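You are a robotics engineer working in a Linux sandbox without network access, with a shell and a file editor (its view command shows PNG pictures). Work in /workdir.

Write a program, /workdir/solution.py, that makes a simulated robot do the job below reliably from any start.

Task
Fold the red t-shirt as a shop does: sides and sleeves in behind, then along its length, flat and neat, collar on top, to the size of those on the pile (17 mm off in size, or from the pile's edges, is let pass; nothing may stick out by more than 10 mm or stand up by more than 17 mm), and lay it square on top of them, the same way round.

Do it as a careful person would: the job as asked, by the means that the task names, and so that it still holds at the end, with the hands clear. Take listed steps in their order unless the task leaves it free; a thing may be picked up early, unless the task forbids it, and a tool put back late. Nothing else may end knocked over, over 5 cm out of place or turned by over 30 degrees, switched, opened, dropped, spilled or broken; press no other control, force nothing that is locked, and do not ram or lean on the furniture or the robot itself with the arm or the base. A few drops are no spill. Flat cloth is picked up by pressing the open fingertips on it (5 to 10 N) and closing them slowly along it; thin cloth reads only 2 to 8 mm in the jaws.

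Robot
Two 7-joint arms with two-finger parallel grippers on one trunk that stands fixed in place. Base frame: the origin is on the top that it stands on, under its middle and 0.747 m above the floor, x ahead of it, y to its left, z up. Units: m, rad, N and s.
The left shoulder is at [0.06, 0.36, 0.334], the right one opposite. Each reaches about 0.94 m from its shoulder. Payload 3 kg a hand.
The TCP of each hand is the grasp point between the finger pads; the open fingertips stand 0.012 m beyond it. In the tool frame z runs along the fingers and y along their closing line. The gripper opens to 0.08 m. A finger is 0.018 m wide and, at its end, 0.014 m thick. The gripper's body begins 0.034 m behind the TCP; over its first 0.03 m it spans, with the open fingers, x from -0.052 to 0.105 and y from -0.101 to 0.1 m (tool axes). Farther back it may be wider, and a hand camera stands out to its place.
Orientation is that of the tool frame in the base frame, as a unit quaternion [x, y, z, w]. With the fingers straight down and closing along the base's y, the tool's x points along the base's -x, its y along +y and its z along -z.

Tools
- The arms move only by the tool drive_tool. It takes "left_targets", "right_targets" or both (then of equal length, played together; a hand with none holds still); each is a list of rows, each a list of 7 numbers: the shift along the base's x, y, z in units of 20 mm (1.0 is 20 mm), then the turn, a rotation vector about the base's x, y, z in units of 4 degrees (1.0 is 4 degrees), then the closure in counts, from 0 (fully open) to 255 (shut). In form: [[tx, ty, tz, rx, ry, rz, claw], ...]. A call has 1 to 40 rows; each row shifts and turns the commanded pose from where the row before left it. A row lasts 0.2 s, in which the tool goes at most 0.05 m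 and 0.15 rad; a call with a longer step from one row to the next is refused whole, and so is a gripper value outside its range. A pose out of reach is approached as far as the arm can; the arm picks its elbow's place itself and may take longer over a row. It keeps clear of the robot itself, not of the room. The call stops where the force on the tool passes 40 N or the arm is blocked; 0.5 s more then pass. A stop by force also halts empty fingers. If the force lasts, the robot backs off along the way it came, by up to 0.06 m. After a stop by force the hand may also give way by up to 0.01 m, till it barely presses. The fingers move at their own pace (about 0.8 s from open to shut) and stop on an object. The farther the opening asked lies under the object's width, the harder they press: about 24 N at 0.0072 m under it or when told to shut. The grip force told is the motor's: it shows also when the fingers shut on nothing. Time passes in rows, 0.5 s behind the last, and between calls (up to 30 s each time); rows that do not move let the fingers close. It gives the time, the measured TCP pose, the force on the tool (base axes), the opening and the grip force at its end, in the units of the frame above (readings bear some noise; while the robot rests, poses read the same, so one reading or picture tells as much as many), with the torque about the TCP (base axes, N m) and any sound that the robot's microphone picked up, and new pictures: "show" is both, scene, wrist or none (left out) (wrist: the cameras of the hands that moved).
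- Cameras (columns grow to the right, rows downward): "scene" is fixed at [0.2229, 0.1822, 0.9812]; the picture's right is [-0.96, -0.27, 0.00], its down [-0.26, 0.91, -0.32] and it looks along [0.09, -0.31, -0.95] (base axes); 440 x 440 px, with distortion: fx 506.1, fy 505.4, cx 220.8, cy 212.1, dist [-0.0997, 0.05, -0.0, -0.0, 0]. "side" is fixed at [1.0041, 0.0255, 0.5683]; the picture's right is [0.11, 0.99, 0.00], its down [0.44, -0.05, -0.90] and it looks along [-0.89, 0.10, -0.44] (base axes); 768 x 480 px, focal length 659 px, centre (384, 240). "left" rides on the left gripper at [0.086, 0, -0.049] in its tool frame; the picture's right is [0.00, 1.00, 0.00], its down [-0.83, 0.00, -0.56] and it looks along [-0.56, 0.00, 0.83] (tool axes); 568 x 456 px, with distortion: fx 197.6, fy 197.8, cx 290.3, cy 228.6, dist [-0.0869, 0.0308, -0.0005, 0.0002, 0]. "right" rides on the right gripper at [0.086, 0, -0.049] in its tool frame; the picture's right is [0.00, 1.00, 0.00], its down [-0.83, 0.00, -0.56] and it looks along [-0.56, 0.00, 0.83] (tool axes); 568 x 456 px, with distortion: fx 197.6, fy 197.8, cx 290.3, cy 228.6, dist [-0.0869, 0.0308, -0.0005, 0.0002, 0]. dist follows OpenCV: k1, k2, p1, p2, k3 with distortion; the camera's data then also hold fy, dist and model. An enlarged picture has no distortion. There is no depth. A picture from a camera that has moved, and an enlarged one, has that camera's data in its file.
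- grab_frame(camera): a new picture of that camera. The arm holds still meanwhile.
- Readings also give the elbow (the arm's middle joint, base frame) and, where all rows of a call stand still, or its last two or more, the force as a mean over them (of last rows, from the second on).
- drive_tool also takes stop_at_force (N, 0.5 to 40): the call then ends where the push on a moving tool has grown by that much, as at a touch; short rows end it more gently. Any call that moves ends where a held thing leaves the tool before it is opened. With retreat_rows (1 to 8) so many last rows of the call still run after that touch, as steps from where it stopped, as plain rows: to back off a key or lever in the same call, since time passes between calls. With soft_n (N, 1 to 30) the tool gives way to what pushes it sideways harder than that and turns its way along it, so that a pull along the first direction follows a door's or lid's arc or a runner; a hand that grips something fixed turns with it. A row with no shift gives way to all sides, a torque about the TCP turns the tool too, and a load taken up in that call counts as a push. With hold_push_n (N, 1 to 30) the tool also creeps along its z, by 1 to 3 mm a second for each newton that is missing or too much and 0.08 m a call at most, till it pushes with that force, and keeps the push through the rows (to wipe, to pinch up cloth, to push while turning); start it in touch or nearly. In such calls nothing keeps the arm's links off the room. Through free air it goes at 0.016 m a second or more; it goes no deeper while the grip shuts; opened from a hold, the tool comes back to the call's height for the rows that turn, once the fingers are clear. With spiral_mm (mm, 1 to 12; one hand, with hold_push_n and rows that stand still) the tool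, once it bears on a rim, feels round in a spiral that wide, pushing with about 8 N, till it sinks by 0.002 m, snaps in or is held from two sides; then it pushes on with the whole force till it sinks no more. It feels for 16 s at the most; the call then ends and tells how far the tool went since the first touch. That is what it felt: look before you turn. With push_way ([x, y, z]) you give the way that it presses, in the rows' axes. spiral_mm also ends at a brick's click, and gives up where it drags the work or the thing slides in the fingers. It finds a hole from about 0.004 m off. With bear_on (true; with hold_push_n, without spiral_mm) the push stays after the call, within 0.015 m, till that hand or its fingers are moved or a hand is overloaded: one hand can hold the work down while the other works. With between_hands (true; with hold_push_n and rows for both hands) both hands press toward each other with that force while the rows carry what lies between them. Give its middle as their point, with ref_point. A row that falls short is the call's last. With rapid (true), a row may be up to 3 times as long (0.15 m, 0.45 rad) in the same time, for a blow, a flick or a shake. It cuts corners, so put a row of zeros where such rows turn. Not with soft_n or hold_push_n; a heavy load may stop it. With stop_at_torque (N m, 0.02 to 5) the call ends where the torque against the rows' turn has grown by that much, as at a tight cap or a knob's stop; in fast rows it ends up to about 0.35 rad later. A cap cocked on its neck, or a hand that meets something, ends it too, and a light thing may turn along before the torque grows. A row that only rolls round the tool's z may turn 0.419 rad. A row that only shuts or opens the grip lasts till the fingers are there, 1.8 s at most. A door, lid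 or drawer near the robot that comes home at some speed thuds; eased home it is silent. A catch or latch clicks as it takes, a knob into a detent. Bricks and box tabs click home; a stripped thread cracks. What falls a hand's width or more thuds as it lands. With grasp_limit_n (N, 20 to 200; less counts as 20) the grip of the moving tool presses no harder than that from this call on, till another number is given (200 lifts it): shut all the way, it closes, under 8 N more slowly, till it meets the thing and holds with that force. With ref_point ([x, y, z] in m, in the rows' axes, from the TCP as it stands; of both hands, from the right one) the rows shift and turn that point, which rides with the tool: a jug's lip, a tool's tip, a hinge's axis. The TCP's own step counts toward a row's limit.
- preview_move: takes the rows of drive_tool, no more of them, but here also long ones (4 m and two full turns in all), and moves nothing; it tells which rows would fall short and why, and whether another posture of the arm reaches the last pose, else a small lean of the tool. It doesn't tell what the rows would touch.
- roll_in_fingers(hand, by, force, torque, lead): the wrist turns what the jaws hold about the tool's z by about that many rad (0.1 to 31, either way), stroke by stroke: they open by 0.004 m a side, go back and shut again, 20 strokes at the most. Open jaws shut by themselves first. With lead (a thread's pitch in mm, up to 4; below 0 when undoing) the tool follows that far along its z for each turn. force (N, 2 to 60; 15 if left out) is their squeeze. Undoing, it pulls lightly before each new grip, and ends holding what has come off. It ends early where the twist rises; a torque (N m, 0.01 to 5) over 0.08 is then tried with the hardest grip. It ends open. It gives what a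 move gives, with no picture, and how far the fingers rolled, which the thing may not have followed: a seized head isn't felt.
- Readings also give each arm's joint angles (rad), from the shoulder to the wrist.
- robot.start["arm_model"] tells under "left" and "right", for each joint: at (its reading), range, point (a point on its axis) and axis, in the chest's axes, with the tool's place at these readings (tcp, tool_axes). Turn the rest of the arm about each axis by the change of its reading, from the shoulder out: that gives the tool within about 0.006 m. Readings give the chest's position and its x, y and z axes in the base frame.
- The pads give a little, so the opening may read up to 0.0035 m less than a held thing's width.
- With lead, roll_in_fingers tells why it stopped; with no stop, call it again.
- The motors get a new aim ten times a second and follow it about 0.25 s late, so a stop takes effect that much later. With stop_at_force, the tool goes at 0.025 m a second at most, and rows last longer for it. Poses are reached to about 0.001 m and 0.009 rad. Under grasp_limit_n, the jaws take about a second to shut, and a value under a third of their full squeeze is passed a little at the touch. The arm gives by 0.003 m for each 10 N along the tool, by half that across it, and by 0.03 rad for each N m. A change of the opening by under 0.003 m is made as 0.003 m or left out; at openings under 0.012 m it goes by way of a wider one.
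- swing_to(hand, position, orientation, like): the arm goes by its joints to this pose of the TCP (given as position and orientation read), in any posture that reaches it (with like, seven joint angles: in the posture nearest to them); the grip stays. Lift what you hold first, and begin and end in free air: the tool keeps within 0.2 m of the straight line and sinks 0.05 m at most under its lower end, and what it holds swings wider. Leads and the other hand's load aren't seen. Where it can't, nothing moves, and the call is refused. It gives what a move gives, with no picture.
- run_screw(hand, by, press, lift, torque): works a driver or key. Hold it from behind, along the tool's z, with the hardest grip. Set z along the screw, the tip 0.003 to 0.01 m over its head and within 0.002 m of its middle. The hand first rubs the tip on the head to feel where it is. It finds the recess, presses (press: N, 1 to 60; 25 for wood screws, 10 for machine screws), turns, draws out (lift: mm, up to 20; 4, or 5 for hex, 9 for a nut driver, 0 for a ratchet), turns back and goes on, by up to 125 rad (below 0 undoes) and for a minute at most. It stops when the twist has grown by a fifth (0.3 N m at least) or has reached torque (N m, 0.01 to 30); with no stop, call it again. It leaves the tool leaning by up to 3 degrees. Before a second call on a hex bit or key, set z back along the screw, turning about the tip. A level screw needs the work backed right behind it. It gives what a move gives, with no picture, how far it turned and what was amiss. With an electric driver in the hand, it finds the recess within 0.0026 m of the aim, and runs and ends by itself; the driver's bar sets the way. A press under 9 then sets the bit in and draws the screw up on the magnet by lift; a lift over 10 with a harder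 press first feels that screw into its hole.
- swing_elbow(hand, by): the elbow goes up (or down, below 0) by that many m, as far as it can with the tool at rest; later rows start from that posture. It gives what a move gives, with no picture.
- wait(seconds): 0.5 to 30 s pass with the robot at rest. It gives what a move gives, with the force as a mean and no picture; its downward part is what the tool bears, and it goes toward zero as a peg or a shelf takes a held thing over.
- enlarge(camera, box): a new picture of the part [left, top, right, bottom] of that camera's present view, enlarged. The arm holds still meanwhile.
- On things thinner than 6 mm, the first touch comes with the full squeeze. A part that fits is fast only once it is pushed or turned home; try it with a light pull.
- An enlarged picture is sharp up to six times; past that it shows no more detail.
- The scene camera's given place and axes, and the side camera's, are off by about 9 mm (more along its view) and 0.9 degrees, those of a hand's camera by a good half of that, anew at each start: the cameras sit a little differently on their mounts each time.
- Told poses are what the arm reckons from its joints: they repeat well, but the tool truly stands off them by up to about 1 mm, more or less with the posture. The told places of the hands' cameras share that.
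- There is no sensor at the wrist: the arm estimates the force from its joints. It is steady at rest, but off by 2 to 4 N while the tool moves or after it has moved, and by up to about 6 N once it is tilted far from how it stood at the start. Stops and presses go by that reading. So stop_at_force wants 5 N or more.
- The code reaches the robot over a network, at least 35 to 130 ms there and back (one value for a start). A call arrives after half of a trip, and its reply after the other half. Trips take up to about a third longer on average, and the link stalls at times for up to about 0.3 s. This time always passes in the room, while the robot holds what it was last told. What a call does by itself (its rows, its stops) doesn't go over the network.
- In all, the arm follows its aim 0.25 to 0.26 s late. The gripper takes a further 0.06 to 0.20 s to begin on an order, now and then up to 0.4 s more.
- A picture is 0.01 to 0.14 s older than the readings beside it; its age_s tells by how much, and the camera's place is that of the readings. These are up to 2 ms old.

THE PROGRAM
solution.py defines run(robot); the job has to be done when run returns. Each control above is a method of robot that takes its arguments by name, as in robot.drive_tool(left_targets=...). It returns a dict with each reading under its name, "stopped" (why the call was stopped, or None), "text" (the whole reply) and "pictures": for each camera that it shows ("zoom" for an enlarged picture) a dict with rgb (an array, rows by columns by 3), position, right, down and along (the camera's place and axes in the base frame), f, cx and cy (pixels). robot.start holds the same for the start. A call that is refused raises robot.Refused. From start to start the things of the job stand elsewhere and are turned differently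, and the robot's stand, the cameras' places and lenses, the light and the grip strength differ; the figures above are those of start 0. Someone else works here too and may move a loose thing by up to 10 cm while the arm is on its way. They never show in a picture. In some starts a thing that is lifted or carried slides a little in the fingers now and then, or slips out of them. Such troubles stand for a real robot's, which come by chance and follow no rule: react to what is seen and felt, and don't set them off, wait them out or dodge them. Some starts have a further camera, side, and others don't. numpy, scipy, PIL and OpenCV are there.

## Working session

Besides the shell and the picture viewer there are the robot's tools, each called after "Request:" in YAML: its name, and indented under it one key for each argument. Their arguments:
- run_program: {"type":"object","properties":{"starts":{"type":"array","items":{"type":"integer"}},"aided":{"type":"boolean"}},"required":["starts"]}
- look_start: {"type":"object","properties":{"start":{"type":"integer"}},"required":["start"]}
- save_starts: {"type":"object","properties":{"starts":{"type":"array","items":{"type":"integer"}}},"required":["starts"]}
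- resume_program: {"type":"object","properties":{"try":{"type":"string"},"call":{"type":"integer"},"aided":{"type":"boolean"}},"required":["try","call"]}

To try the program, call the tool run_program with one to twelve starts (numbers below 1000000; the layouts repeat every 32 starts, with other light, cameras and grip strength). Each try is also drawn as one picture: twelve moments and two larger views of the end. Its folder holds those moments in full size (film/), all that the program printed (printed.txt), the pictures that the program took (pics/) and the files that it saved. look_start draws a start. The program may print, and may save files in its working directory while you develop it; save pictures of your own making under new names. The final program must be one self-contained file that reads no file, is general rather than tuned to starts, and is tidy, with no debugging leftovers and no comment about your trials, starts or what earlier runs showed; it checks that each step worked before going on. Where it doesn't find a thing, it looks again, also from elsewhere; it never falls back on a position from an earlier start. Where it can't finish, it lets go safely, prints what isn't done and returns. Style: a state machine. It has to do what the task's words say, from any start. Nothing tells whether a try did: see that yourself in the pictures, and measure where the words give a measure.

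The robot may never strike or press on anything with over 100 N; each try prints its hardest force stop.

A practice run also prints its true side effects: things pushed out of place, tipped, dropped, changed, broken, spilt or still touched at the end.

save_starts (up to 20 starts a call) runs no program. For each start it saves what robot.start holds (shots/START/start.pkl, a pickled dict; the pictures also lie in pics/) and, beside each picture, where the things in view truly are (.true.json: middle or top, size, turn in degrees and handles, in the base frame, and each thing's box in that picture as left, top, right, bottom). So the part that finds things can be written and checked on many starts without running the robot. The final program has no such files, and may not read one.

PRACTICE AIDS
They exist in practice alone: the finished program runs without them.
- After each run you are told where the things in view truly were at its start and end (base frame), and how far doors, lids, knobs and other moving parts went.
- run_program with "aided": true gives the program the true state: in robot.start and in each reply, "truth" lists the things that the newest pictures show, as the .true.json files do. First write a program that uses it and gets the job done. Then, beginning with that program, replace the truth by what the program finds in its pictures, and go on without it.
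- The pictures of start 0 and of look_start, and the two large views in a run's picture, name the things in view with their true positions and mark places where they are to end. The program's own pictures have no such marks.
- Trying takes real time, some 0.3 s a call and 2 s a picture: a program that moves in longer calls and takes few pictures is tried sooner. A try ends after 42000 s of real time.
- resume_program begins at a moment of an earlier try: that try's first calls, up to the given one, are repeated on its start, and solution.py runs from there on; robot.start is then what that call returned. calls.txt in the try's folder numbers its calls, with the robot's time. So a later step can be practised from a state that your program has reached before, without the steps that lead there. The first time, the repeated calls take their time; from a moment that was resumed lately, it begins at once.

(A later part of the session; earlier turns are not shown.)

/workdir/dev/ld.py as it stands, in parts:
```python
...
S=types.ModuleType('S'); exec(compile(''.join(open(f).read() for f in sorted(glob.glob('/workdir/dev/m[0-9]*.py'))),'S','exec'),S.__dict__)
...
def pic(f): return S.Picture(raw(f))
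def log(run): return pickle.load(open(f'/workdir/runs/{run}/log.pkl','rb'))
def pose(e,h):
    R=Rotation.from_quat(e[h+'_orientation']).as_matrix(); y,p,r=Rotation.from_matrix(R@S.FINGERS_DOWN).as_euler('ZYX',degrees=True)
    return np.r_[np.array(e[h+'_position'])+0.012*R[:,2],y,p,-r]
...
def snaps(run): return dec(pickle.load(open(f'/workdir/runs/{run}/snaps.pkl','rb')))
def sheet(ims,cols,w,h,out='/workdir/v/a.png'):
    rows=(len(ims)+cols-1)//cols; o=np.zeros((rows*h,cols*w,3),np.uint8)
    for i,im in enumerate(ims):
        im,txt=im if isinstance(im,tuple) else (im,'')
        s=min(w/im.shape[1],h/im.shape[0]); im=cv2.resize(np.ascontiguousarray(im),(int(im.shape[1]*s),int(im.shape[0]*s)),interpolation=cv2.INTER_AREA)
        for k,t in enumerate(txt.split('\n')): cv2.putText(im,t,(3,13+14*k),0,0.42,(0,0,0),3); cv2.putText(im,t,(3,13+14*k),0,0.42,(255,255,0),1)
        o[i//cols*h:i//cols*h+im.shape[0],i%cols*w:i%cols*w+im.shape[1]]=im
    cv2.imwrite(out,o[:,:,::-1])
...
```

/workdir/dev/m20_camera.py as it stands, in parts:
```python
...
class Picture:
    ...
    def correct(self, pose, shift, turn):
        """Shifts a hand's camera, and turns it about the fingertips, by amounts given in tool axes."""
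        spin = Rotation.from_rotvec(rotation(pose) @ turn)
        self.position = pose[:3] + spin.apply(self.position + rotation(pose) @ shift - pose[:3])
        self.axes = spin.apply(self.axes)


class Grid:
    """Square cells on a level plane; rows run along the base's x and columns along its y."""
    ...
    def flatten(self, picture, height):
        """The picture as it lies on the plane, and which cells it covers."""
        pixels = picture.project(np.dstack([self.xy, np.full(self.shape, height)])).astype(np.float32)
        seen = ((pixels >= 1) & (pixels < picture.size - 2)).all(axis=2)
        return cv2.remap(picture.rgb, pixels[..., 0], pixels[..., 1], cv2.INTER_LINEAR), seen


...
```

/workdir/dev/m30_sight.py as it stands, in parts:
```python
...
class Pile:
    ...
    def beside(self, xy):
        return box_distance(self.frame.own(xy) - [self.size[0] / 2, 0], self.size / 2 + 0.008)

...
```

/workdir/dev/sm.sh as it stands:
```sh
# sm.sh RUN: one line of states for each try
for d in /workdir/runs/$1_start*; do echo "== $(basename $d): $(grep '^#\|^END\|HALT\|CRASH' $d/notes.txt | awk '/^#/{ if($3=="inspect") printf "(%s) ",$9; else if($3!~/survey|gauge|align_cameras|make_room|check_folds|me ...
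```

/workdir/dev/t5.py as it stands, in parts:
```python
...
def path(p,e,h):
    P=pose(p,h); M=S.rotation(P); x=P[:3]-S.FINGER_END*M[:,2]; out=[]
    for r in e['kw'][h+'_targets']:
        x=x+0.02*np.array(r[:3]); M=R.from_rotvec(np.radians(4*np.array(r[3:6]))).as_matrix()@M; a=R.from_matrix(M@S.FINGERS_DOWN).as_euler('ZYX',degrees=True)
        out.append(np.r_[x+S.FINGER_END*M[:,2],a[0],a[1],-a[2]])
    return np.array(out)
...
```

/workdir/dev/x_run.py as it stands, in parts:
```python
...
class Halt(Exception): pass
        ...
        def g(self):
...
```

View /workdir/start0/pics/000_side.png

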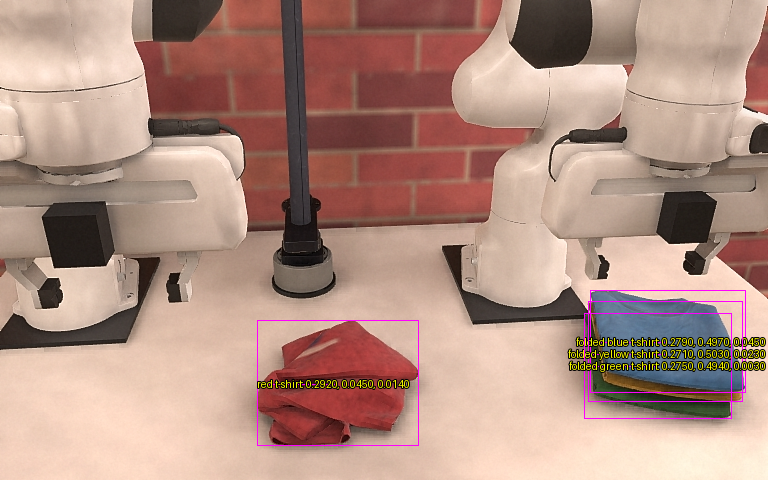

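```bash
cd /workdir/dev; mkdir -p old/ctx13; cp m[0-9]*.py old/ctx13/; sh sm.sh 073; grep -h "out of reach" ../runs/*/notes.txt | cut -c1-260 | sort | uniq | head -8; cat ed.py t1.py ov.py
```

```text
== 073_start160: (0.22) draw:34 (0.43) spread:51 (0.68) smooth:68 slide:68 (0.69) smooth:82 (0.88) side:97 side:112 length:129 slide:129 length:146 check_packet:169 slide:172 check_packet:186 carry:188 pat:205 check_pile:217 recover:218 HALT END t 341.8 w 2625 
      1 TEXT right hand out of reach, approached as far as the arm can: row 38 (row 38: the arm would meet the other arm; short by 0.026 m and 0.105 rad)
      1 TEXT the left upper arm leant on something, up to 6 N
      1 PRINT edges beyond those of the pile, in mm: [[-4, 10], [12, 16]]
      1 PRINT check_pile: the t-shirt does not lie square on the pile
== 073_start162: (0.22) draw:34 (0.39) spread:51 (0.53) spread:69 (0.7) smooth:87 slide:87 (0.71) smooth:101 (0.89) side:116 recover:128 side:132 recover:144 side:148 recover:160 side:165 recover:177 side:181 recover:193 HALT END t 271.6 w 1938 
      5 PRINT fold_side: a pinch took no cloth
== 073_start164: (0.22) draw:34 gather:34 (0.21) draw:52 (0.39) spread:69 (0.62) spread:87 (0.71) smooth:104 slide:104 (0.71) smooth:117 (0.9) side:132 side:148 recover:163 HALT END t 231.3 w 1817 
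      1 PRINT check_folds: a side fold is not straight
== 073_start169: (0.22) draw:34 (0.42) spread:51 recover:66 (0.42) spread:70 recover:85 (0.42) spread:89 (0.51) spread:107 (0.72) smooth:125 slide:125 (0.72) smooth:139 recover:146 (0.72) smooth:149 recover:161 (0.72) spread:165 (0.47) spread:183 (0.69) smooth:201 slide:201 (0.69) smooth:215 (0.84) side:230 side:245 slide:245 side:261 length:276 slide:276 length:292 check_packet:317 fetch_pile:320 check_packet:347 carry:350 pat:366 check_pile:393 recover:394 HALT END t 608.1 w 4144 
      1 PRINT spread: not enough room for the right arm near [ 0.04 -0.19  0.36]
      1 PRINT spread: not enough room for the right arm near [ 0.08 -0.2   0.36]
      1 PRINT smooth: the right arm can't swing there
      1 PRINT smooth: a move was stopped: stopped in row 5 (left hand): the force on the tool passed its limit at 48 N (the readings are from after the stop);
      1 PRINT edges beyond those of the pile, in mm: [[3, 2], [3, 15]]
      1 PRINT check_pile: the t-shirt does not lie square on the pile
== 073_start171: (0.22) draw:34 (0.36) spread:51 (0.53) spread:68 (0.58) smooth:86 slide:86 (0.61) smooth:99 recover:112 (0.7) spread:117 (0.48) spread:136 (0.47) turn_round:153 (0.32) spread:170 (0.77) smooth:188 slide:188 (0.74) smooth:201 (0.75) turn_round:217 (0.44) spread:233 (0.48) HALT END t 445.4 w 3473 
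      1 PRINT smooth: a move was stopped: stopped in row 12 (right hand): the force on the tool passed its limit at 47 N (the readings are from after the stop
== 073_start175: (0.22) draw:34 (0.44) spread:51 (0.56) smooth:69 slide:69 (0.56) smooth:82 (0.62) smooth:98 (0.72) smooth:113 (0.72) spread:127 (0.4) draw:145 (0.34) spread:162 (0.53) spread:179 (0.74) spread:198 (0.52) spread:217 (0.62) spread:234 draw:234 (0.43) HALT END t 443.9 w 3338 
TEXT 116 left hand out of reach, approached as far as the arm can: row 5 (row 5: the arm would meet the other arm; short by 0.015 m and 0.035 rad)
TEXT 198 right hand out of reach, approached as far as the arm can: row 1 (row 1: the arm would meet the robot's body; short by 0.01 m and 0.0 rad)
TEXT 199 right hand out of reach, approached as far as the arm can: row 1 (row 1: the arm would meet the robot's body; short by 0.004 m and 0.0 rad)
TEXT 200 right hand out of reach, approached as far as the arm can: row 1 (row 1: the arm would meet the robot's body; short by 0.004 m and 0.0 rad)
TEXT 201 right hand out of reach, approached as far as the arm can: row 1 (row 1: the arm would meet the robot's body; short by 0.004 m and 0.0 rad)
TEXT 202 right hand out of reach, approached as far as the arm can: row 1 (row 1: the arm would meet the robot's body; short by 0.004 m and 0.0 rad)
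TEXT 203 right hand out of reach, approached as far as the arm can: row 1 (row 1: the arm would meet the robot's body; short by 0.004 m and 0.0 rad)
TEXT 203 right hand out of reach, approached as far as the arm can: row 38 (row 38: the arm would meet the other arm; short by 0.026 m and 0.105 rad)
def sub(f,a,b,new):
    s=open(f).read(); i=s.index(a); j=s.index(b,i) if b else len(s); open(f,'w').write(s[:i]+new+s[j:])
def rep(f,a,b):
    s=open(f).read(); assert s.count(a)==1,(a,s.count(a)); open(f,'w').write(s.replace(a,b))
M0,M1,M2,M3,M4,M5='m00_head.py m10_motion.py m20_camera.py m30_sight.py m40_hands.py m50_job.py'.split()
from ld import *
run=sys.argv[1]; L=log(run); a,b=map(int,sys.argv[2:4]); sn=snaps(run); tb=sn[max(sn)]['bench']['table']; print('table',tb.height)
for e in L[a-1:b]:
    if e['call']!='drive_tool': continue
    s=f"{e['n']} t{e['t']:.1f}"
    for h in S.HANDS:
        if e['kw'].get(h+'_targets'):
            P=pose(e,h); s+=f" | {h[0]} n{len(e['kw'][h+'_targets'])} {np.round(P[:2],3)} z{P[2]-tb.height:.4f} {np.round(P[3:]).astype(int)} F{e[h+'_ft_force']} o{e[h+'_opening']}"
    print(s)
"""ov.py run... : every look of these runs, rectified, with outline, truth and the following pinch"""
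from ld import *
def looks(run):
    L=log(run); sn=snaps(run); out=[]
    for i,e in enumerate(L):
        if e['call']=='enlarge' and L[i-1]['call']=='enlarge' :
            k=max([k for k in sn if k<=e['n']],default=min(sn)); b=sn[k]['bench']; ps=[]
            for j in(i-1,i):
                h=L[j]['kw']['camera']; p=pic(f'/workdir/runs/{run}/p{j+1:03d}_zoom.pkl'); m=[x for x in L[:j] if h+'_orientation' in x]
                if m: p.correct(pose(m[-1],h),b['camera_shifts'][h],b['camera_turns'][h] if 'camera_turns' in b else np.zeros(3))
                ps.append(p)
            T=[t for x in L[:i+1] for t in x.get('truth') or [] if t['name']=='red t-shirt']
            grips=[]
            for x in L[i+1:]:
                if x['call']=='enlarge': break
                hs=[h for h in S.HANDS if x['kw'].get(h+'_targets') and x['kw'][h+'_targets'][-1][6]==255]
                if hs: grips=[pose(x,h) for h in hs]; break
            out.append((e['n'],ps,b,T[-1] if T else None,grips))
    return out
def draw(ps,b,T,grips,half=None,fit=True):
    tb=b['table']; z=tb.height+0.005
    r=S.Outline(ps,S.is_red,z,tb,S.Grid(*S.WORK_AREA,0.005)); lo,hi=r.points.min(0),r.points.max(0); half=half or (hi-lo).max()/2+0.04; c=(lo+hi)/2
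    o=S.Outline(ps,S.is_red,z,tb,S.Grid(lo-.05,hi+.05,0.0015)); g=S.Grid(c-half,c+half,half/300)
    p=min(ps,key=lambda p:S.norm(p.position[:2]-c)); im=g.flatten(p,z)[0].copy()
    px=lambda xy:np.int32(g.index(xy)[...,::-1]*8)
    for k in cv2.findContours(o.mask.astype(np.uint8),0,1)[0]: cv2.polylines(im,[px(o.grid.low+k[:,0,::-1]*o.grid.cell)],1,(0,255,0),1,cv2.LINE_AA,3)
    if T:
        for i,q in enumerate(T['own_corners']+[T['neck']]): cv2.circle(im,tuple(px(q[:2])),24,(0,0,255),-1,8,3)
    for P in grips:
        d=S.direction(P[3]+90)*0.018; cv2.line(im,tuple(px(P[:2]-d)),tuple(px(P[:2]+d)),(0,255,255),2,8,3)
    im=np.ascontiguousarray(im[::-1,::-1])
    if T:
        for i,q in enumerate(T['own_corners']+[T['neck']]): cv2.putText(im,'0123N'[i],tuple(600-px(q[:2])//8+4),0,0.6,(0,0,255),2)
    return im,o
if __name__=='__main__':
    ims=[]
    for a in sys.argv[2:]:
        run,*sel=a.split(':'); ls=looks(run)
        for n,ps,b,T,grips in ([ls[int(i)] for i in sel[0].split(',') if -len(ls)<=int(i)<len(ls)] if sel else ls[1:]):
            im,o=draw(ps,b,T,grips); ims.append((im,f'{run} #{n} A{o.area:.3f}'+(f" open {T['lies_open']} top {T['top_z']-b['table'].height:.3f}" if T else '')))
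    c=int(sys.argv[1]); w=min(600,1500//c); sheet(ims,c,w,w)
```

```bash
cd /workdir/dev; grep -A14 "m116) fold_side" ../runs/073_start162/notes.txt | cut -c1-220; python3 t1.py 073_start162 120 130; python3 t1.py 073_start162 168 178; python3 ov.py 3 073_start162:5,6,7,8,9 073_start164:-3,-2,-1
```

```text
#120 (m116) fold_side t 157.9 w 975 open 0.89 top 0.013
   plan 0 cost 13.3 l [0.152, -0.004][-45, 10]->[0.204, 0.085, 0.009][-63, 19, 12] r [0.292, -0.18][-17, 28]->[0.426, 0.051, 0.009][-25, 25, 19]
   press l z0.0029 y0.0018 F[-0.4, 0.5, 5.4] r z0.0023 y0.0013 F[-1.8, 0.1, 11.1]
   shut 0.0 0.003
PRINT fold_side: a pinch took no cloth
#128 (m128) recover t 169.6 w 1044 open 0.9 top 0.019
#131 (m131) check_folds t 174.1 w 1064 open 0.91 top 0.012
#136 (m132) fold_side t 176.4 w 1068 open 0.91 top 0.012
   plan 1 cost 22.3 l [0.156, -0.013][-46, 5]->[0.207, 0.075, 0.009][-50, 6, 7] r [0.286, -0.181][183, -19]->[0.417, 0.047, 0.009][168, -21, -11]
   press l z0.0031 y0.0022 F[-1.6, 0.3, 6.1] r z0.0029 y0.0019 F[-0.2, 0.5, 7.6]
   shut 0.0 0.005
PRINT fold_side: a pinch took no cloth
#144 (m144) recover t 196.6 w 1194 open 0.91 top 0.018
#147 (m147) check_folds t 201.1 w 1210 open 0.91 top 0.012
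#152 (m148) fold_side t 205.9 w 1216 open 0.91 top 0.012
table -0.004644792032100345
125 t164.7 | l n7 [ 0.15  -0.002] z0.0074 [-45  10   2] F[0.4, -0.8, 1.8] o0.0261 | r n7 [ 0.286 -0.178] z0.0098 [-17  28  -2] F[0.0, 0.5, 0.6] o0.0258
126 t165.5 | l n1 [ 0.15  -0.001] z0.0055 [-45  10   2] F[-1.0, -0.4, 1.3] o0.0261 | r n1 [ 0.286 -0.178] z0.0076 [-17  28  -2] F[-1.3, -0.9, 2.2] o0.0258
127 t166.2 | l n1 [ 0.15  -0.002] z0.0042 [-44  10   2] F[-0.4, 0.5, 5.4] o0.0264 | r n1 [ 0.286 -0.178] z0.0060 [-17  28  -2] F[-1.8, 0.1, 11.1] o0.0258
128 t169.6 | l n5 [ 0.151 -0.002] z0.0133 [-45  10   2] F[0.9, -0.1, -0.3] o0.0 | r n5 [ 0.286 -0.178] z0.0148 [-17  28  -2] F[1.5, 0.4, -1.1] o0.0032
129 t170.9 | l n1 [ 0.151 -0.002] z0.0132 [-45  10   2] F[0.9, 0.0, -0.2] o0.04 | r n1 [ 0.286 -0.178] z0.0147 [-17  28  -2] F[1.7, 0.3, -1.1] o0.0403
130 t172.5 | r n5 [ 0.31  -0.211] z0.1998 [-43  29   5] F[0.3, -0.6, -2.2] o0.0403
table -0.004644792032100345
174 t239.3 | l n7 [ 0.157 -0.031] z0.0069 [-50  -4   3] F[-0.4, -0.2, 1.8] o0.0261 | r n7 [ 0.275 -0.187] z0.0105 [-14  32  -3] F[0.2, 0.9, 1.6] o0.0258
175 t240.0 | l n1 [ 0.157 -0.031] z0.0048 [-50  -4   3] F[0.7, 0.0, 1.7] o0.0261 | r n1 [ 0.275 -0.188] z0.0085 [-14  32  -3] F[-0.5, -0.1, 1.3] o0.0258
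176 t240.8 | l n1 [ 0.157 -0.031] z0.0038 [-50  -4   3] F[-0.1, -0.6, 6.5] o0.0258 | r n1 [ 0.275 -0.187] z0.0074 [-14  32  -3] F[-1.8, 0.4, 7.5] o0.0258
177 t249.0 | l n5 [ 0.157 -0.03 ] z0.0126 [-50  -4   3] F[0.1, -0.5, 0.0] o0.0 | r n5 [ 0.275 -0.188] z0.0165 [-14  31  -3] F[1.1, -0.3, -1.3] o0.0052
178 t250.2 | l n1 [ 0.157 -0.03 ] z0.0125 [-50  -4   3] F[0.1, -0.5, 0.0] o0.04 | r n1 [ 0.275 -0.188] z0.0165 [-14  31  -3] F[1.0, -0.4, -1.3] o0.0403
```

View /workdir/v/a.png

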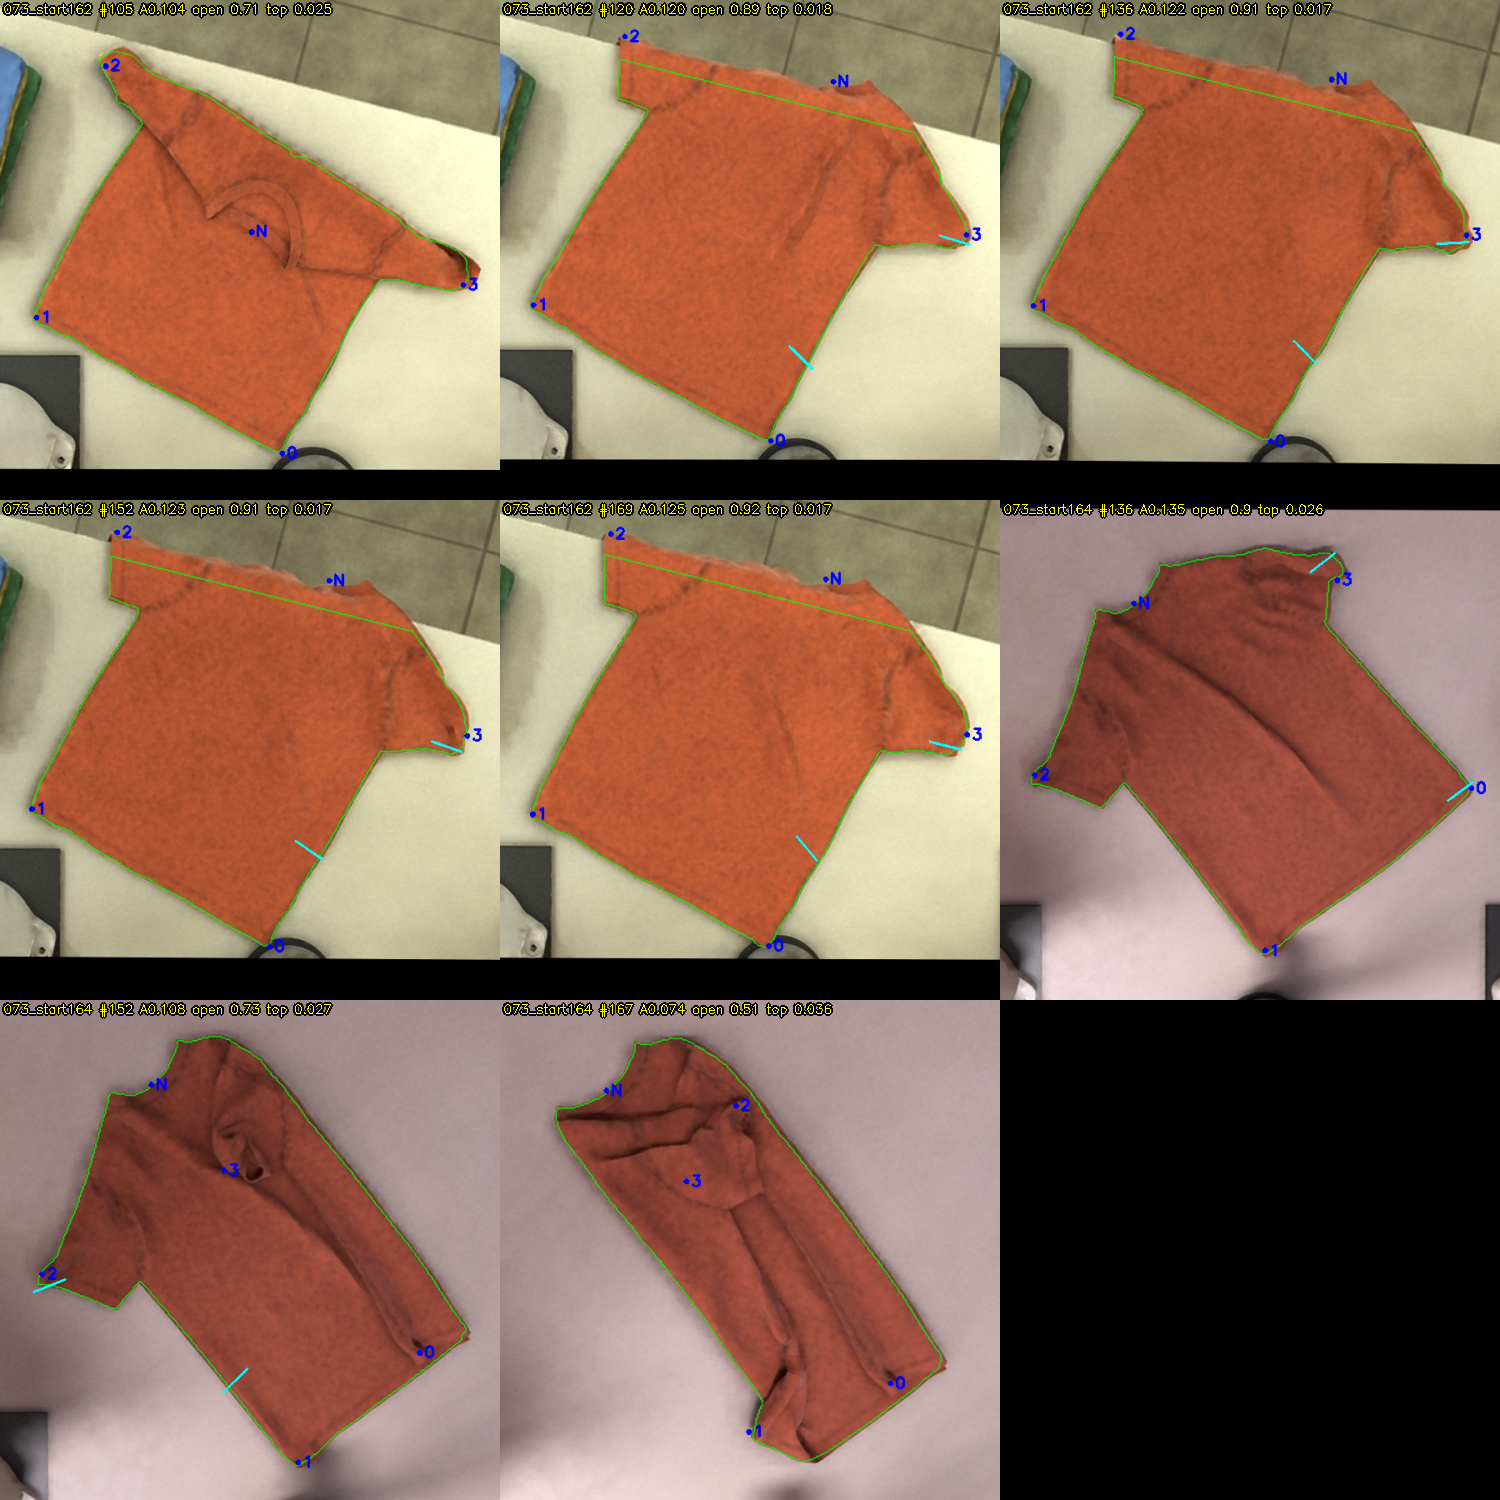

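```bash
cd /workdir/dev; cat > t11.py <<'E'
import glob,sys,re
for d in sorted(sum([glob.glob(f'/workdir/runs/{a}_start*') for a in sys.argv[2:]],[])):
    try: L=open(d+'/notes.txt').read().split('\n')
    except: continue
    st=pl=pr=''
    for l in L:
        if l.startswith('#'): st=l.split()[2]
        elif l.startswith('   plan'): pl=' '.join(re.findall(r'[lr] \[[^\]]*\]\[[^\]]*\]',l))
        elif l.startswith('   press'): pr=re.sub(r'F\[[^,]*,[^,]*, ','F[',l[9:])
        elif l.startswith('   shut') and st in sys.argv[1].split(','): print(d[14:].replace('start',''),st[5:],pl.replace(', ',','),'|',pr.replace('0.00','').replace('[','').replace(']',''),'|',l[8:])
E
python3 t11.py fold_side,fold_length 06[1-9] 07?; echo; python3 t1.py 073_start169 139 162;  echo; python3 t1.py 073_start171 100 113; grep -n "stopped in" ../runs/073*/calls.txt | cut -c1-400 | head; grep -h "^STOP" ../runs/073*/notes.txt | cut -c1-300
```

```text
061_103 side l [0.526,0.226][3,0] r [0.228,0.129][4,-1] | l z27 y17 F3.7 r z25 y15 F3.7 | 0.003 0.003
061_103 side l [0.247,-0.149][2,-1] r [0.551,-0.226][3,1] | l z21 y18 F3.3 r z25 y15 F3.4 | 0.002 0.002
061_103 length l [0.594,-0.066][59,20] r [0.502,-0.17][52,-17] | l z44 y19 F4.7 r z41 y16 F4.5 | 0.003 0.004
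061_112 side l [0.444,0.188][-5,11] r [0.119,0.143][190,-12] | l z19 y18 F3.4 r z24 y14 F2.5 | 0.003 0.002
061_112 side l [0.083,-0.139][-189,-17] r [0.382,-0.269][-8,11] | l z26 y15 F5.1 r z21 y11 F3.3 | 0.004 0.002
061_112 length l [0.331,0.181][-31,2] r [0.47,0.141][-27,34] | l z44 y19 F4.5 r z35 y10 F4.9 | 0.003 0.002
061_98 side l [0.454,0.209][-147,3] r [0.135,0.14][-9,3] | l z28 y18 F1.7 r z24 y14 F1.7 | 0.004 0.002
061_98 side l [0.451,0.098][-84,3] r [0.338,-0.191][87,22] | l z21 y18 F2.9 r z24 y14 F4.4 | 0.003 0.003
061_98 length l [0.449,0.18][-31,33] r [0.315,0.215][134,31] | l z38 y13 F3.5 r z21 y20 F4.2 | 0.002 0.005
062_111 side l [0.323,0.292][43,28] r [0.024,0.121][32,22] | l z16 y16 F7.2 r z37 y26 F9.4 | 0.003 0.0
062_111 side l [0.322,0.292][23,26] r [0.027,0.127][25,24] | l z25 y30 F2.7 r z45 y10 F3.3 | 0.002 0.0
062_111 side l [0.318,0.294][24,28] r [0.03,0.144][20,23] | l z24 y29 F4.0 r z36 y26 F10.3 | 0.002 0.0
062_96 side l [0.169,-0.148][9,-6] r [0.481,-0.225][-3,2] | l z23 y13 F3.3 r z30 y20 F6.0 | 0.003 0.003
062_96 side l [0.475,0.226][1,2] r [0.163,0.133][-8,-2] | l z21 y11 F4.3 r z28 y18 F4.6 | 0.002 0.002
062_96 length l [0.388,0.2][-34,-2] r [0.516,0.128][-27,31] | l z44 y41 F2.3 r z45 y20 F4.8 | 0.005 0.0
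062_96 length l [0.386,0.201][-33,-2] r [0.514,0.128][-30,31] | l z40 y15 F8.2 r z47 y22 F4.5 | 0.005 0.0
062_96 length l [0.386,0.203][-32,-1] r [0.515,0.133][-29,31] | l z42 y17 F4.8 r z46 y21 F4.6 | 0.005 0.0
062_96 length l [0.387,0.205][-36,-2] r [0.515,0.137][-30,32] | l z42 y17 F3.7 r z45 y20 F6.1 | 0.005 0.0
062_96 length l [0.389,0.209][-32,-2] r [0.518,0.14][-35,31] | l z41 y16 F6.9 r z38 y38 F7.6 | 0.005 0.0
073_160 side l [0.445,0.246][5,5] r [0.159,0.153][0,-2] | l z33 y23 F6.7 r z26 y16 F2.4 | 0.003 0.003
073_160 side l [0.179,-0.116][18,-6] r [0.495,-0.168][5,0] | l z22 y21 F5.1 r z24 y13 F3.7 | 0.005 0.004
073_160 length l [0.37,0.225][-29,1] r [0.498,0.162][-17,34] | l z49 y-01 F2.9 r z41 y16 F5.3 | 0.003 0.002
073_162 side l [0.152,-0.004][-45,10] r [0.292,-0.18][-17,28] | l z29 y18 F5.4 r z23 y13 F11.1 | 0.0 0.003
073_162 side l [0.156,-0.013][-46,5] r [0.286,-0.181][183,-19] | l z31 y22 F6.1 r z29 y19 F7.6 | 0.0 0.005
073_162 side l [0.157,-0.021][-214,3] r [0.283,-0.182][-19,32] | l z34 y24 F7.5 r z35 y25 F6.9 | 0.0 0.004
073_162 side l [0.156,-0.03][-50,-4] r [0.282,-0.189][-14,32] | l z32 y22 F6.5 r z33 y23 F7.5 | 0.0 0.005
073_162 side l [0.151,-0.036][-56,5] r [0.297,-0.197][-19,31] | l z30 y20 F4.3 r z25 y15 F9.7 | 0.0 0.004
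073_164 side l [0.56,-0.069][38,2] r [0.296,-0.226][36,22] | l z55 y20 F4.2 r z20 y17 F5.5 | 0.004 0.005
073_164 side l [0.302,0.261][22,32] r [0.19,0.06][44,-4] | l z22 y12 F4.7 r z27 y17 F6.0 | 0.004 0.004
073_169 side l [0.389,0.292][17,12] r [0.153,0.158][16,4] | l z23 y14 F2.0 r z23 y13 F1.8 | 0.005 0.003
073_169 side l [0.455,0.127][-69,2] r [0.395,-0.167][92,6] | l z31 y21 F6.1 r z19 y09 F4.2 | 0.002 0.002
073_169 length l [0.424,0.164][-183,-18] r [0.285,0.181][155,31] | l z38 y13 F2.5 r z49 y24 F6.5 | 0.002 0.003

table -0.0024752402850689885
139 t196.7 | l n7 [0.42  0.201] z0.3622 [ 0 18  0] F[0.1, -1.6, -0.4] o0.0206 | r n7 [ 0.42 -0.2 ] z0.3625 [ 0 18  0] F[-0.8, -1.3, 1.1] o0.0203
145 t203.3 | l n6 [0.161 0.161] z0.2006 [  9  43 -13] F[0.1, -1.5, -1.1] o0.0206
147 t206.5 | l n1 [0.184 0.129] z0.0900 [-17  22   0] F[-1.5, -2.4, -0.2] o0.0394 | r n1 [ 0.42 -0.2 ] z0.3620 [ 0 18  0] F[-1.0, -1.3, 1.4] o0.0403
148 t208.4 | l n6 [0.161 0.162] z0.2000 [ 10  43 -13] F[0.4, -3.5, -0.3] o0.0394
149 t210.6 | l n7 [0.42 0.2 ] z0.3624 [ 0 18  0] F[0.9, -0.3, 0.5] o0.0394
154 t219.1 | l n19 [0.192 0.146] z0.0891 [-39  24   0] F[0.0, -1.8, -0.7] o0.0394 | r n19 [ 0.293 -0.041] z0.0901 [143  -6   0] F[0.6, -0.9, 0.9] o0.0403
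157 t221.3 | l n7 [0.187 0.15 ] z0.0107 [-39  24   0] F[0.0, -1.4, -0.4] o0.0496 | r n7 [ 0.291 -0.04 ] z0.0080 [143  -6   0] F[-0.1, -1.4, 1.6] o0.0751
158 t222.2 | l n1 [0.187 0.15 ] z0.0079 [-39  24   0] F[-0.8, -2.2, 1.6] o0.0496 | r n1 [ 0.291 -0.04 ] z0.0063 [143  -6   0] F[-0.7, -0.8, 1.4] o0.0751
159 t223.0 | l n1 [0.187 0.15 ] z0.0060 [-39  24   0] F[-1.4, -0.5, 3.0] o0.0496 | r n1 [ 0.291 -0.04 ] z0.0043 [143  -6   0] F[-1.1, -0.3, 3.9] o0.0751
160 t223.8 | l n1 [0.188 0.15 ] z0.0055 [-39  24   0] F[-2.0, -1.3, 20.9] o0.0496
161 t225.3 | l n15 [0.188 0.149] z0.0060 [-39  24   0] F[-1.1, -1.6, 2.6] o0.0496 | r n15 [ 0.302 -0.049] z0.0073 [143  -6   0] F[0.2, -1.2, -0.8] o0.0751
162 t231.0 | l n1 [0.188 0.149] z0.0062 [-39  24   0] F[-1.7, -2.2, 2.2] o0.0397 | r n1 [ 0.302 -0.049] z0.0073 [143  -6   0] F[0.2, -1.2, -0.8] o0.0403

table -0.0029540475113099597
108 t165.7 | l n7 [0.259 0.036] z0.0084 [-133   -2    0] F[0.5, -0.7, 1.6] o0.0746 | r n7 [ 0.158 -0.071] z0.0093 [-169   -6    0] F[1.5, 1.2, 1.3] o0.0502
109 t166.5 | l n1 [0.26  0.035] z0.0059 [-133   -2    0] F[0.1, -0.1, 0.3] o0.0746 | r n1 [ 0.158 -0.071] z0.0061 [-169   -6    0] F[0.9, 0.5, -1.0] o0.0502
110 t167.2 | l n1 [0.26  0.035] z0.0036 [-133   -2    0] F[0.0, -0.1, 0.9] o0.0746 | r n1 [ 0.157 -0.07 ] z0.0042 [-169   -6    0] F[0.2, 0.0, 0.0] o0.0502
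111 t168.0 | l n1 [0.26  0.035] z0.0029 [-133   -2    0] F[-1.1, 0.8, 8.1] o0.0745 | r n1 [ 0.157 -0.07 ] z0.0031 [-169   -6    0] F[0.1, -1.5, 6.8] o0.0502
112 t171.0 | l n17 [0.422 0.088] z0.0058 [-133   -2    0] F[1.0, -2.4, 1.8] o0.0746 | r n17 [ 0.158 -0.07 ] z0.0034 [-169   -6    0] F[0.7, -0.2, 6.3] o0.0502
113 t176.6 | l n1 [0.422 0.088] z0.0058 [-133   -2    0] F[0.8, -2.5, 2.0] o0.0391 | r n1 [ 0.158 -0.07 ] z0.0034 [-169   -6    0] F[0.0, 0.3, 5.0] o0.0403
STOP 161 stopped in row 5 (left hand): the force on the tool passed its limit at 48 N (the readings are from after the stop); the commanded pose is now the measured one
STOP 112 stopped in row 12 (right hand): the force on the tool passed its limit at 47 N (the readings are from after the stop); the commanded pose is now the measured one
STOP 141 stopped in row 6 (right hand): the force on the tool passed its limit at 51 N (the readings are from after the stop); the commanded pose is now the measured one
```

```bash
cd /workdir/dev; cat ld.py; cat m20_camera.py | head -75; grep -n "measure_pile\|check_pile\|carry\|pat " ../runs/073_start160/notes.txt ../runs/073_start169/notes.txt ../runs/061_start112/notes.txt | cut -c1-140; ls ../runs/073_start160/p1[56]*zoom.pkl ../runs/073_start160/p2[12]*zoom.pkl
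```

```text
"""loads the program's modules and saved pictures"""
import glob,types,pickle,cv2,numpy as np,sys,os
from scipy.spatial.transform import Rotation
S=types.ModuleType('S'); exec(compile(''.join(open(f).read() for f in sorted(glob.glob('/workdir/dev/m[0-9]*.py'))),'S','exec'),S.__dict__)
def raw(f):
    d=pickle.load(open(f,'rb')); d['rgb']=cv2.imdecode(d['jpg'],1)[:,:,::-1]; return d
def pic(f): return S.Picture(raw(f))
def log(run): return pickle.load(open(f'/workdir/runs/{run}/log.pkl','rb'))
def pose(e,h):
    R=Rotation.from_quat(e[h+'_orientation']).as_matrix(); y,p,r=Rotation.from_matrix(R@S.FINGERS_DOWN).as_euler('ZYX',degrees=True)
    return np.r_[np.array(e[h+'_position'])+0.012*R[:,2],y,p,-r]
def dec(o):
    if isinstance(o,tuple) and len(o)==3 and isinstance(o[0],str) and o[0]=='@':
        x=object.__new__(getattr(S,o[1])); x.__dict__.update(dec(o[2])); return x
    if isinstance(o,dict): return {k:dec(v) for k,v in o.items()}
    return o
def snaps(run): return dec(pickle.load(open(f'/workdir/runs/{run}/snaps.pkl','rb')))
def sheet(ims,cols,w,h,out='/workdir/v/a.png'):
    rows=(len(ims)+cols-1)//cols; o=np.zeros((rows*h,cols*w,3),np.uint8)
    for i,im in enumerate(ims):
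        im,txt=im if isinstance(im,tuple) else (im,'')
        s=min(w/im.shape[1],h/im.shape[0]); im=cv2.resize(np.ascontiguousarray(im),(int(im.shape[1]*s),int(im.shape[0]*s)),interpolation=cv2.INTER_AREA)
        for k,t in enumerate(txt.split('\n')): cv2.putText(im,t,(3,13+14*k),0,0.42,(0,0,0),3); cv2.putText(im,t,(3,13+14*k),0,0.42,(255,255,0),1)
        o[i//cols*h:i//cols*h+im.shape[0],i%cols*w:i%cols*w+im.shape[1]]=im
    cv2.imwrite(out,o[:,:,::-1])
S.Table.leeway=0.05

# ----------------------------------------------------------------------------------------------
# Pictures
# ----------------------------------------------------------------------------------------------

class Picture:
    """A picture with the data of its camera."""

    def __init__(self, data):
        self.rgb = np.ascontiguousarray(data["rgb"], np.uint8)
        self.position = np.array(data["position"], float)
        self.axes = np.array([data["right"], data["down"], data["along"]], float)
        self.focal = np.array([data["f"], data.get("fy", data["f"])], float)
        self.centre = np.array([data["cx"], data["cy"]], float)
        self.dist = np.array(data.get("dist", np.zeros(5)), float)
        self.size = np.array(self.rgb.shape[1::-1])

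    def project(self, points):
        local = (np.asarray(points, float) - self.position) @ self.axes.T
        depth = np.maximum(local[..., 2], 1e-3)
        x, y = local[..., 0] / depth, local[..., 1] / depth
        k1, k2, p1, p2, k3 = self.dist
        r2 = x * x + y * y
        gain = 1 + r2 * (k1 + r2 * (k2 + r2 * k3))
        bent = np.stack([x * gain + 2 * p1 * x * y + p2 * (r2 + 2 * x * x),
                         y * gain + p1 * (r2 + 2 * y * y) + 2 * p2 * x * y], -1)
        return np.where(((local[..., 2] > 0.01) & (r2 < 6))[..., None], bent * self.focal + self.centre, -1e4)

    def unhidden(self, points):
        """Which of these points a hand's camera sees clear of its own fingers."""
        local = (points - self.position) @ self.axes.T
        return local[..., 1] < 0.26 * local[..., 2]

    def correct(self, pose, shift, turn):
        """Shifts a hand's camera, and turns it about the fingertips, by amounts given in tool axes."""
        spin = Rotation.from_rotvec(rotation(pose) @ turn)
        self.position = pose[:3] + spin.apply(self.position + rotation(pose) @ shift - pose[:3])
        self.axes = spin.apply(self.axes)


class Grid:
    """Square cells on a level plane; rows run along the base's x and columns along its y."""

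    def __init__(self, low, high, cell):
        self.low, self.cell = np.array(low, float), cell
        self.shape = tuple(int(round(n)) for n in (np.array(high) - self.low) / cell)
        self.xy = self.low + np.moveaxis(np.indices(self.shape), 0, -1) * cell

    def index(self, xy):
        return (np.asarray(xy, float) - self.low) / self.cell

    def sample(self, layer, xy, outside=0.0):
        where = self.index(xy)
        return ndimage.map_coordinates(layer, [where[..., 0], where[..., 1]], order=1, cval=outside)

    def disc(self, radius):
        n = 2 * max(1, int(round(radius / self.cell))) + 1
        return cv2.getStructuringElement(cv2.MORPH_ELLIPSE, (n, n))

    def flatten(self, picture, height):
        """The picture as it lies on the plane, and which cells it covers."""
        pixels = picture.project(np.dstack([self.xy, np.full(self.shape, height)])).astype(np.float32)
        seen = ((pixels >= 1) & (pixels < picture.size - 2)).all(axis=2)
        return cv2.remap(picture.rgb, pixels[..., 0], pixels[..., 1], cv2.INTER_LINEAR), seen


def camera_shift(picture, pose):
    """How far a hand's camera sits off its told place, in tool axes, going by the ends of the dark open fingers."""
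    rim = [[[0.008, side * y, -0.0025], [0.001, 0, 0.001]] for side in (1, -1) for y in np.linspace(0.043, 0.051, 5)]
    rim += [[[x, side * 0.04, -0.0025], [0, -side * 0.0014, 0]] for side in (1, -1) for x in np.linspace(-0.007, 0, 5)]
    rim, outward = np.moveaxis(rim, 1, 0)
    shade = cv2.GaussianBlur(np.log(picture.rgb.mean(axis=2) + 10), (0, 0), 0.006 * picture.focal[0])

    def shades(points):
        pixels = picture.project(pose[:3] + points @ rotation(pose).T)
../runs/073_start160/notes.txt:43:#160 (m160) measure_pile t 227.6 w 1619 open 0.26 top 0.032
../runs/073_start160/notes.txt:48:#192 (m188) carry t 267.9 w 1888 open 0.27 top 0.032
../runs/073_start160/notes.txt:54:#205 (m205) pat t 307.9 w 2583 open 0.25 top 0.105
../runs/073_start160/notes.txt:58:#217 (m217) check_pile t 330.1 w 2612 open 0.25 top 0.105
../runs/073_start160/notes.txt:60:PRINT check_pile: the t-shirt does not lie square on the pile
../runs/073_start169/notes.txt:92:#308 (m308) measure_pile t 471.4 w 3373 open 0.26 top 0.042
../runs/073_start169/notes.txt:96:#339 (m337) measure_pile t 520.9 w 3491 open 0.26 top 0.042
../runs/073_start169/notes.txt:98:#354 (m350) carry t 530.1 w 3505 open 0.26 top 0.042
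../runs/073_start169/notes.txt:102:#366 (m366) pat t 563.8 w 3853 open 0.26 top 0.105
../runs/073_start169/notes.txt:106:#393 (m393) check_pile t 595.0 w 4132 open 0.27 top 0.099
../runs/073_start169/notes.txt:108:PRINT check_pile: the t-shirt does not lie square on the pile
../runs/061_start112/notes.txt:46:#164 (m164) measure_pile t 282.8 w 1610 open 0.26 top 0.031
../runs/061_start112/notes.txt:48:#180 (m176) carry t 296.7 w 1641 open 0.26 top 0.031
../runs/061_start112/notes.txt:55:#194 (m194) pat t 342.8 w 2087 open 0.24 top 0.094
../runs/061_start112/notes.txt:60:#224 (m224) check_pile t 383.3 w 2388 open 0.25 top 0.088
../runs/073_start160/p150_zoom.pkl
../runs/073_start160/p165_zoom.pkl
../runs/073_start160/p168_zoom.pkl
../runs/073_start160/p220_zoom.pkl
../runs/073_start160/p224_zoom.pkl
../runs/073_start160/p226_zoom.pkl
../runs/073_start160/p228_zoom.pkl
```

```bash
cd /workdir/dev; cat > t12.py <<'E'
from ld import *
import time
def cpic(run,n,L,sn):
    e=L[n-1]; h=e['kw']['camera']; b=sn[max(sn)]['bench']; p=pic(f'/workdir/runs/{run}/p{n:03d}_'+('zoom' if e['call']=='enlarge' else h)+'.pkl')
    m=[x for x in L[:n] if h+'_orientation' in x]; p.correct(pose(m[-1],h),b['camera_shifts'][h],b['camera_turns'][h]); return p
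def relief(ps,g,hs):
    costs=[]
    for z in hs:
        ds=[]
        for p in ps:
            t=np.log(g.flatten(p,z)[0].astype(np.float32).mean(2)+10); d=cv2.GaussianBlur(t,(0,0),1.0)-cv2.GaussianBlur(t,(0,0),4)
            ds.append(d/np.sqrt(cv2.GaussianBlur(d*d,(0,0),4)+1e-5))
        costs.append(cv2.GaussianBlur(np.var(ds,axis=0),(0,0),6))
    return hs[np.argmin(costs,0)],np.min(costs,0)
if __name__=='__main__':
    ims=[]
    for run,a in (('073_start160',160),('073_start169',308),('073_start169',339),('061_start112',164)):
        L=log(run); sn=snaps(run); ns=[e['n'] for e in L[a:] if e['call']=='enlarge'][:3]
        fs=glob.glob(f'/workdir/runs/{run}/p{ns[0]:03d}*'); print(ns,fs)
        try: ps=[cpic(run,n,L,sn) for n in ns if os.path.exists(f'/workdir/runs/{run}/p{n:03d}_zoom.pkl')]
        except Exception as e: print(e); continue
        if len(ps)<2: continue
        P=sn[min(k for k in sn if k>ns[0])]['bench']['pile']; g=S.Grid(P.middle-0.15,P.middle+0.15,0.001); t=time.time()
        H,c=relief(ps,g,P.top+np.arange(-0.03,0.03,0.001)); ins=P.beside(g.xy)<-0.03
        T=[t for x in L[:ns[-1]] for t in x.get('truth') or [] if 'blue' in t['name']][-1]
        print(run,len(ps),time.time()-t,P.top,np.percentile(H[ins],[1,10,50,90,99]),T)
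        ims+=[g.flatten(ps[-1],P.top)[0],cv2.applyColorMap(np.uint8((H-P.top+0.03)/0.06*255),cv2.COLORMAP_JET)[:,:,::-1]]
    sheet(ims,4,350,350)
E
python3 t12.py; ls ../runs/073_start160 | head -150 | tr '\n' ' '; ls ../runs/073_start160/pics | tail -20 | tr '\n' ' '; df -h /workdir | tail -1
```

```text
[165, 168, 171] ['/workdir/runs/073_start160/p165_zoom.pkl']
073_start160 3 1.9524519443511963 0.055150941671812975 [0.03815094 0.04515094 0.05115094 0.05715094 0.07115094] {'name': 'folded blue t-shirt', 'centre': [0.279, 0.497, 0.045], 'size': [0.189, 0.229, 0.021], 'yaw': 71.0, 'tilt': 0, 'foot_top_z': [0.034, 0.055]}
[313, 316, 319] ['/workdir/runs/073_start169/p313_zoom.pkl']
073_start169 3 1.472325325012207 0.0611101950987068 [0.0481102 0.0521102 0.0561102 0.0601102 0.0631102] {'name': 'folded blue t-shirt', 'centre': [0.193, 0.572, 0.049], 'size': [0.189, 0.229, 0.021], 'yaw': 83.0, 'tilt': 0, 'foot_top_z': [0.038, 0.059]}
[343, 346, 349] ['/workdir/runs/073_start169/p343_zoom.pkl']
073_start169 3 1.4591577053070068 0.06590131261544273 [0.04590131 0.05190131 0.05590131 0.05890131 0.06190131] {'name': 'folded blue t-shirt', 'centre': [0.384, 0.324, 0.049], 'size': [0.189, 0.229, 0.021], 'yaw': 83.0, 'tilt': 0, 'foot_top_z': [0.038, 0.059]}
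[169, 172, 175] ['/workdir/runs/061_start112/p169_zoom.pkl']
061_start112 3 1.4841995239257812 0.05696090479889736 [0.0429609 0.0459609 0.0489609 0.0529609 0.0649609] {'name': 'folded blue t-shirt', 'centre': [0.311, 0.449, 0.043], 'size': [0.189, 0.229, 0.021], 'yaw': 95.0, 'tilt': 0, 'foot_top_z': [0.033, 0.054]}
calls.txt film film.png log.pkl notes.txt p002_left.pkl p003_right.pkl p005_left.pkl p006_right.pkl p007_zoom.pkl p008_zoom.pkl p011_left.pkl p012_zoom.pkl p018_right.pkl p019_zoom.pkl p023_left.pkl p024_right.pkl p026_left.pkl p027_right.pkl p029_left.pkl p030_right.pkl p032_left.pkl p033_right.pkl p035_left.pkl p036_right.pkl p037_zoom.pkl p038_zoom.pkl p041_right.pkl p052_left.pkl p053_right.pkl p054_zoom.pkl p055_zoom.pkl p058_left.pkl p059_right.pkl p069_left.pkl p070_right.pkl p071_zoom.pkl p072_zoom.pkl p074_left.pkl p075_right.pkl p083_left.pkl p084_right.pkl p085_zoom.pkl p086_zoom.pkl p089_right.pkl p090_left.pkl p098_left.pkl p099_right.pkl p100_zoom.pkl p101_zoom.pkl p104_left.pkl p105_right.pkl p113_left.pkl p114_right.pkl p115_zoom.pkl p116_zoom.pkl p119_left.pkl p120_right.pkl p130_left.pkl p131_right.pkl p132_zoom.pkl p133_zoom.pkl p135_left.pkl p136_right.pkl p147_left.pkl p148_right.pkl p149_zoom.pkl p150_zoom.pkl p152_left.pkl p153_right.pkl p164_left.pkl p165_zoom.pkl p167_left.pkl p168_zoom.pkl p170_left.pkl p171_zoom.pkl p173_left.pkl p174_right.pkl p175_zoom.pkl p176_zoom.pkl p178_left.pkl p179_right.pkl p189_left.pkl p190_right.pkl p191_zoom.pkl p192_zoom.pkl p195_left.pkl p196_right.pkl p219_left.pkl p220_zoom.pkl p223_left.pkl p224_zoom.pkl p226_zoom.pkl p228_zoom.pkl pics printed.txt snaps.pkl solution.py 222_zoom.json 222_zoom.png 223_zoom.json 223_zoom.png 226_left.json 226_left.png 227_right.json 227_right.png 253_left.json 253_left.png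 254_zoom.json 254_zoom.png 257_left.json 257_left.png 258_zoom.json 258_zoom.png 260_zoom.json 260_zoom.png 262_zoom.json 262_zoom.png /dev/vda        252G  4.1G   78G   6% /
```

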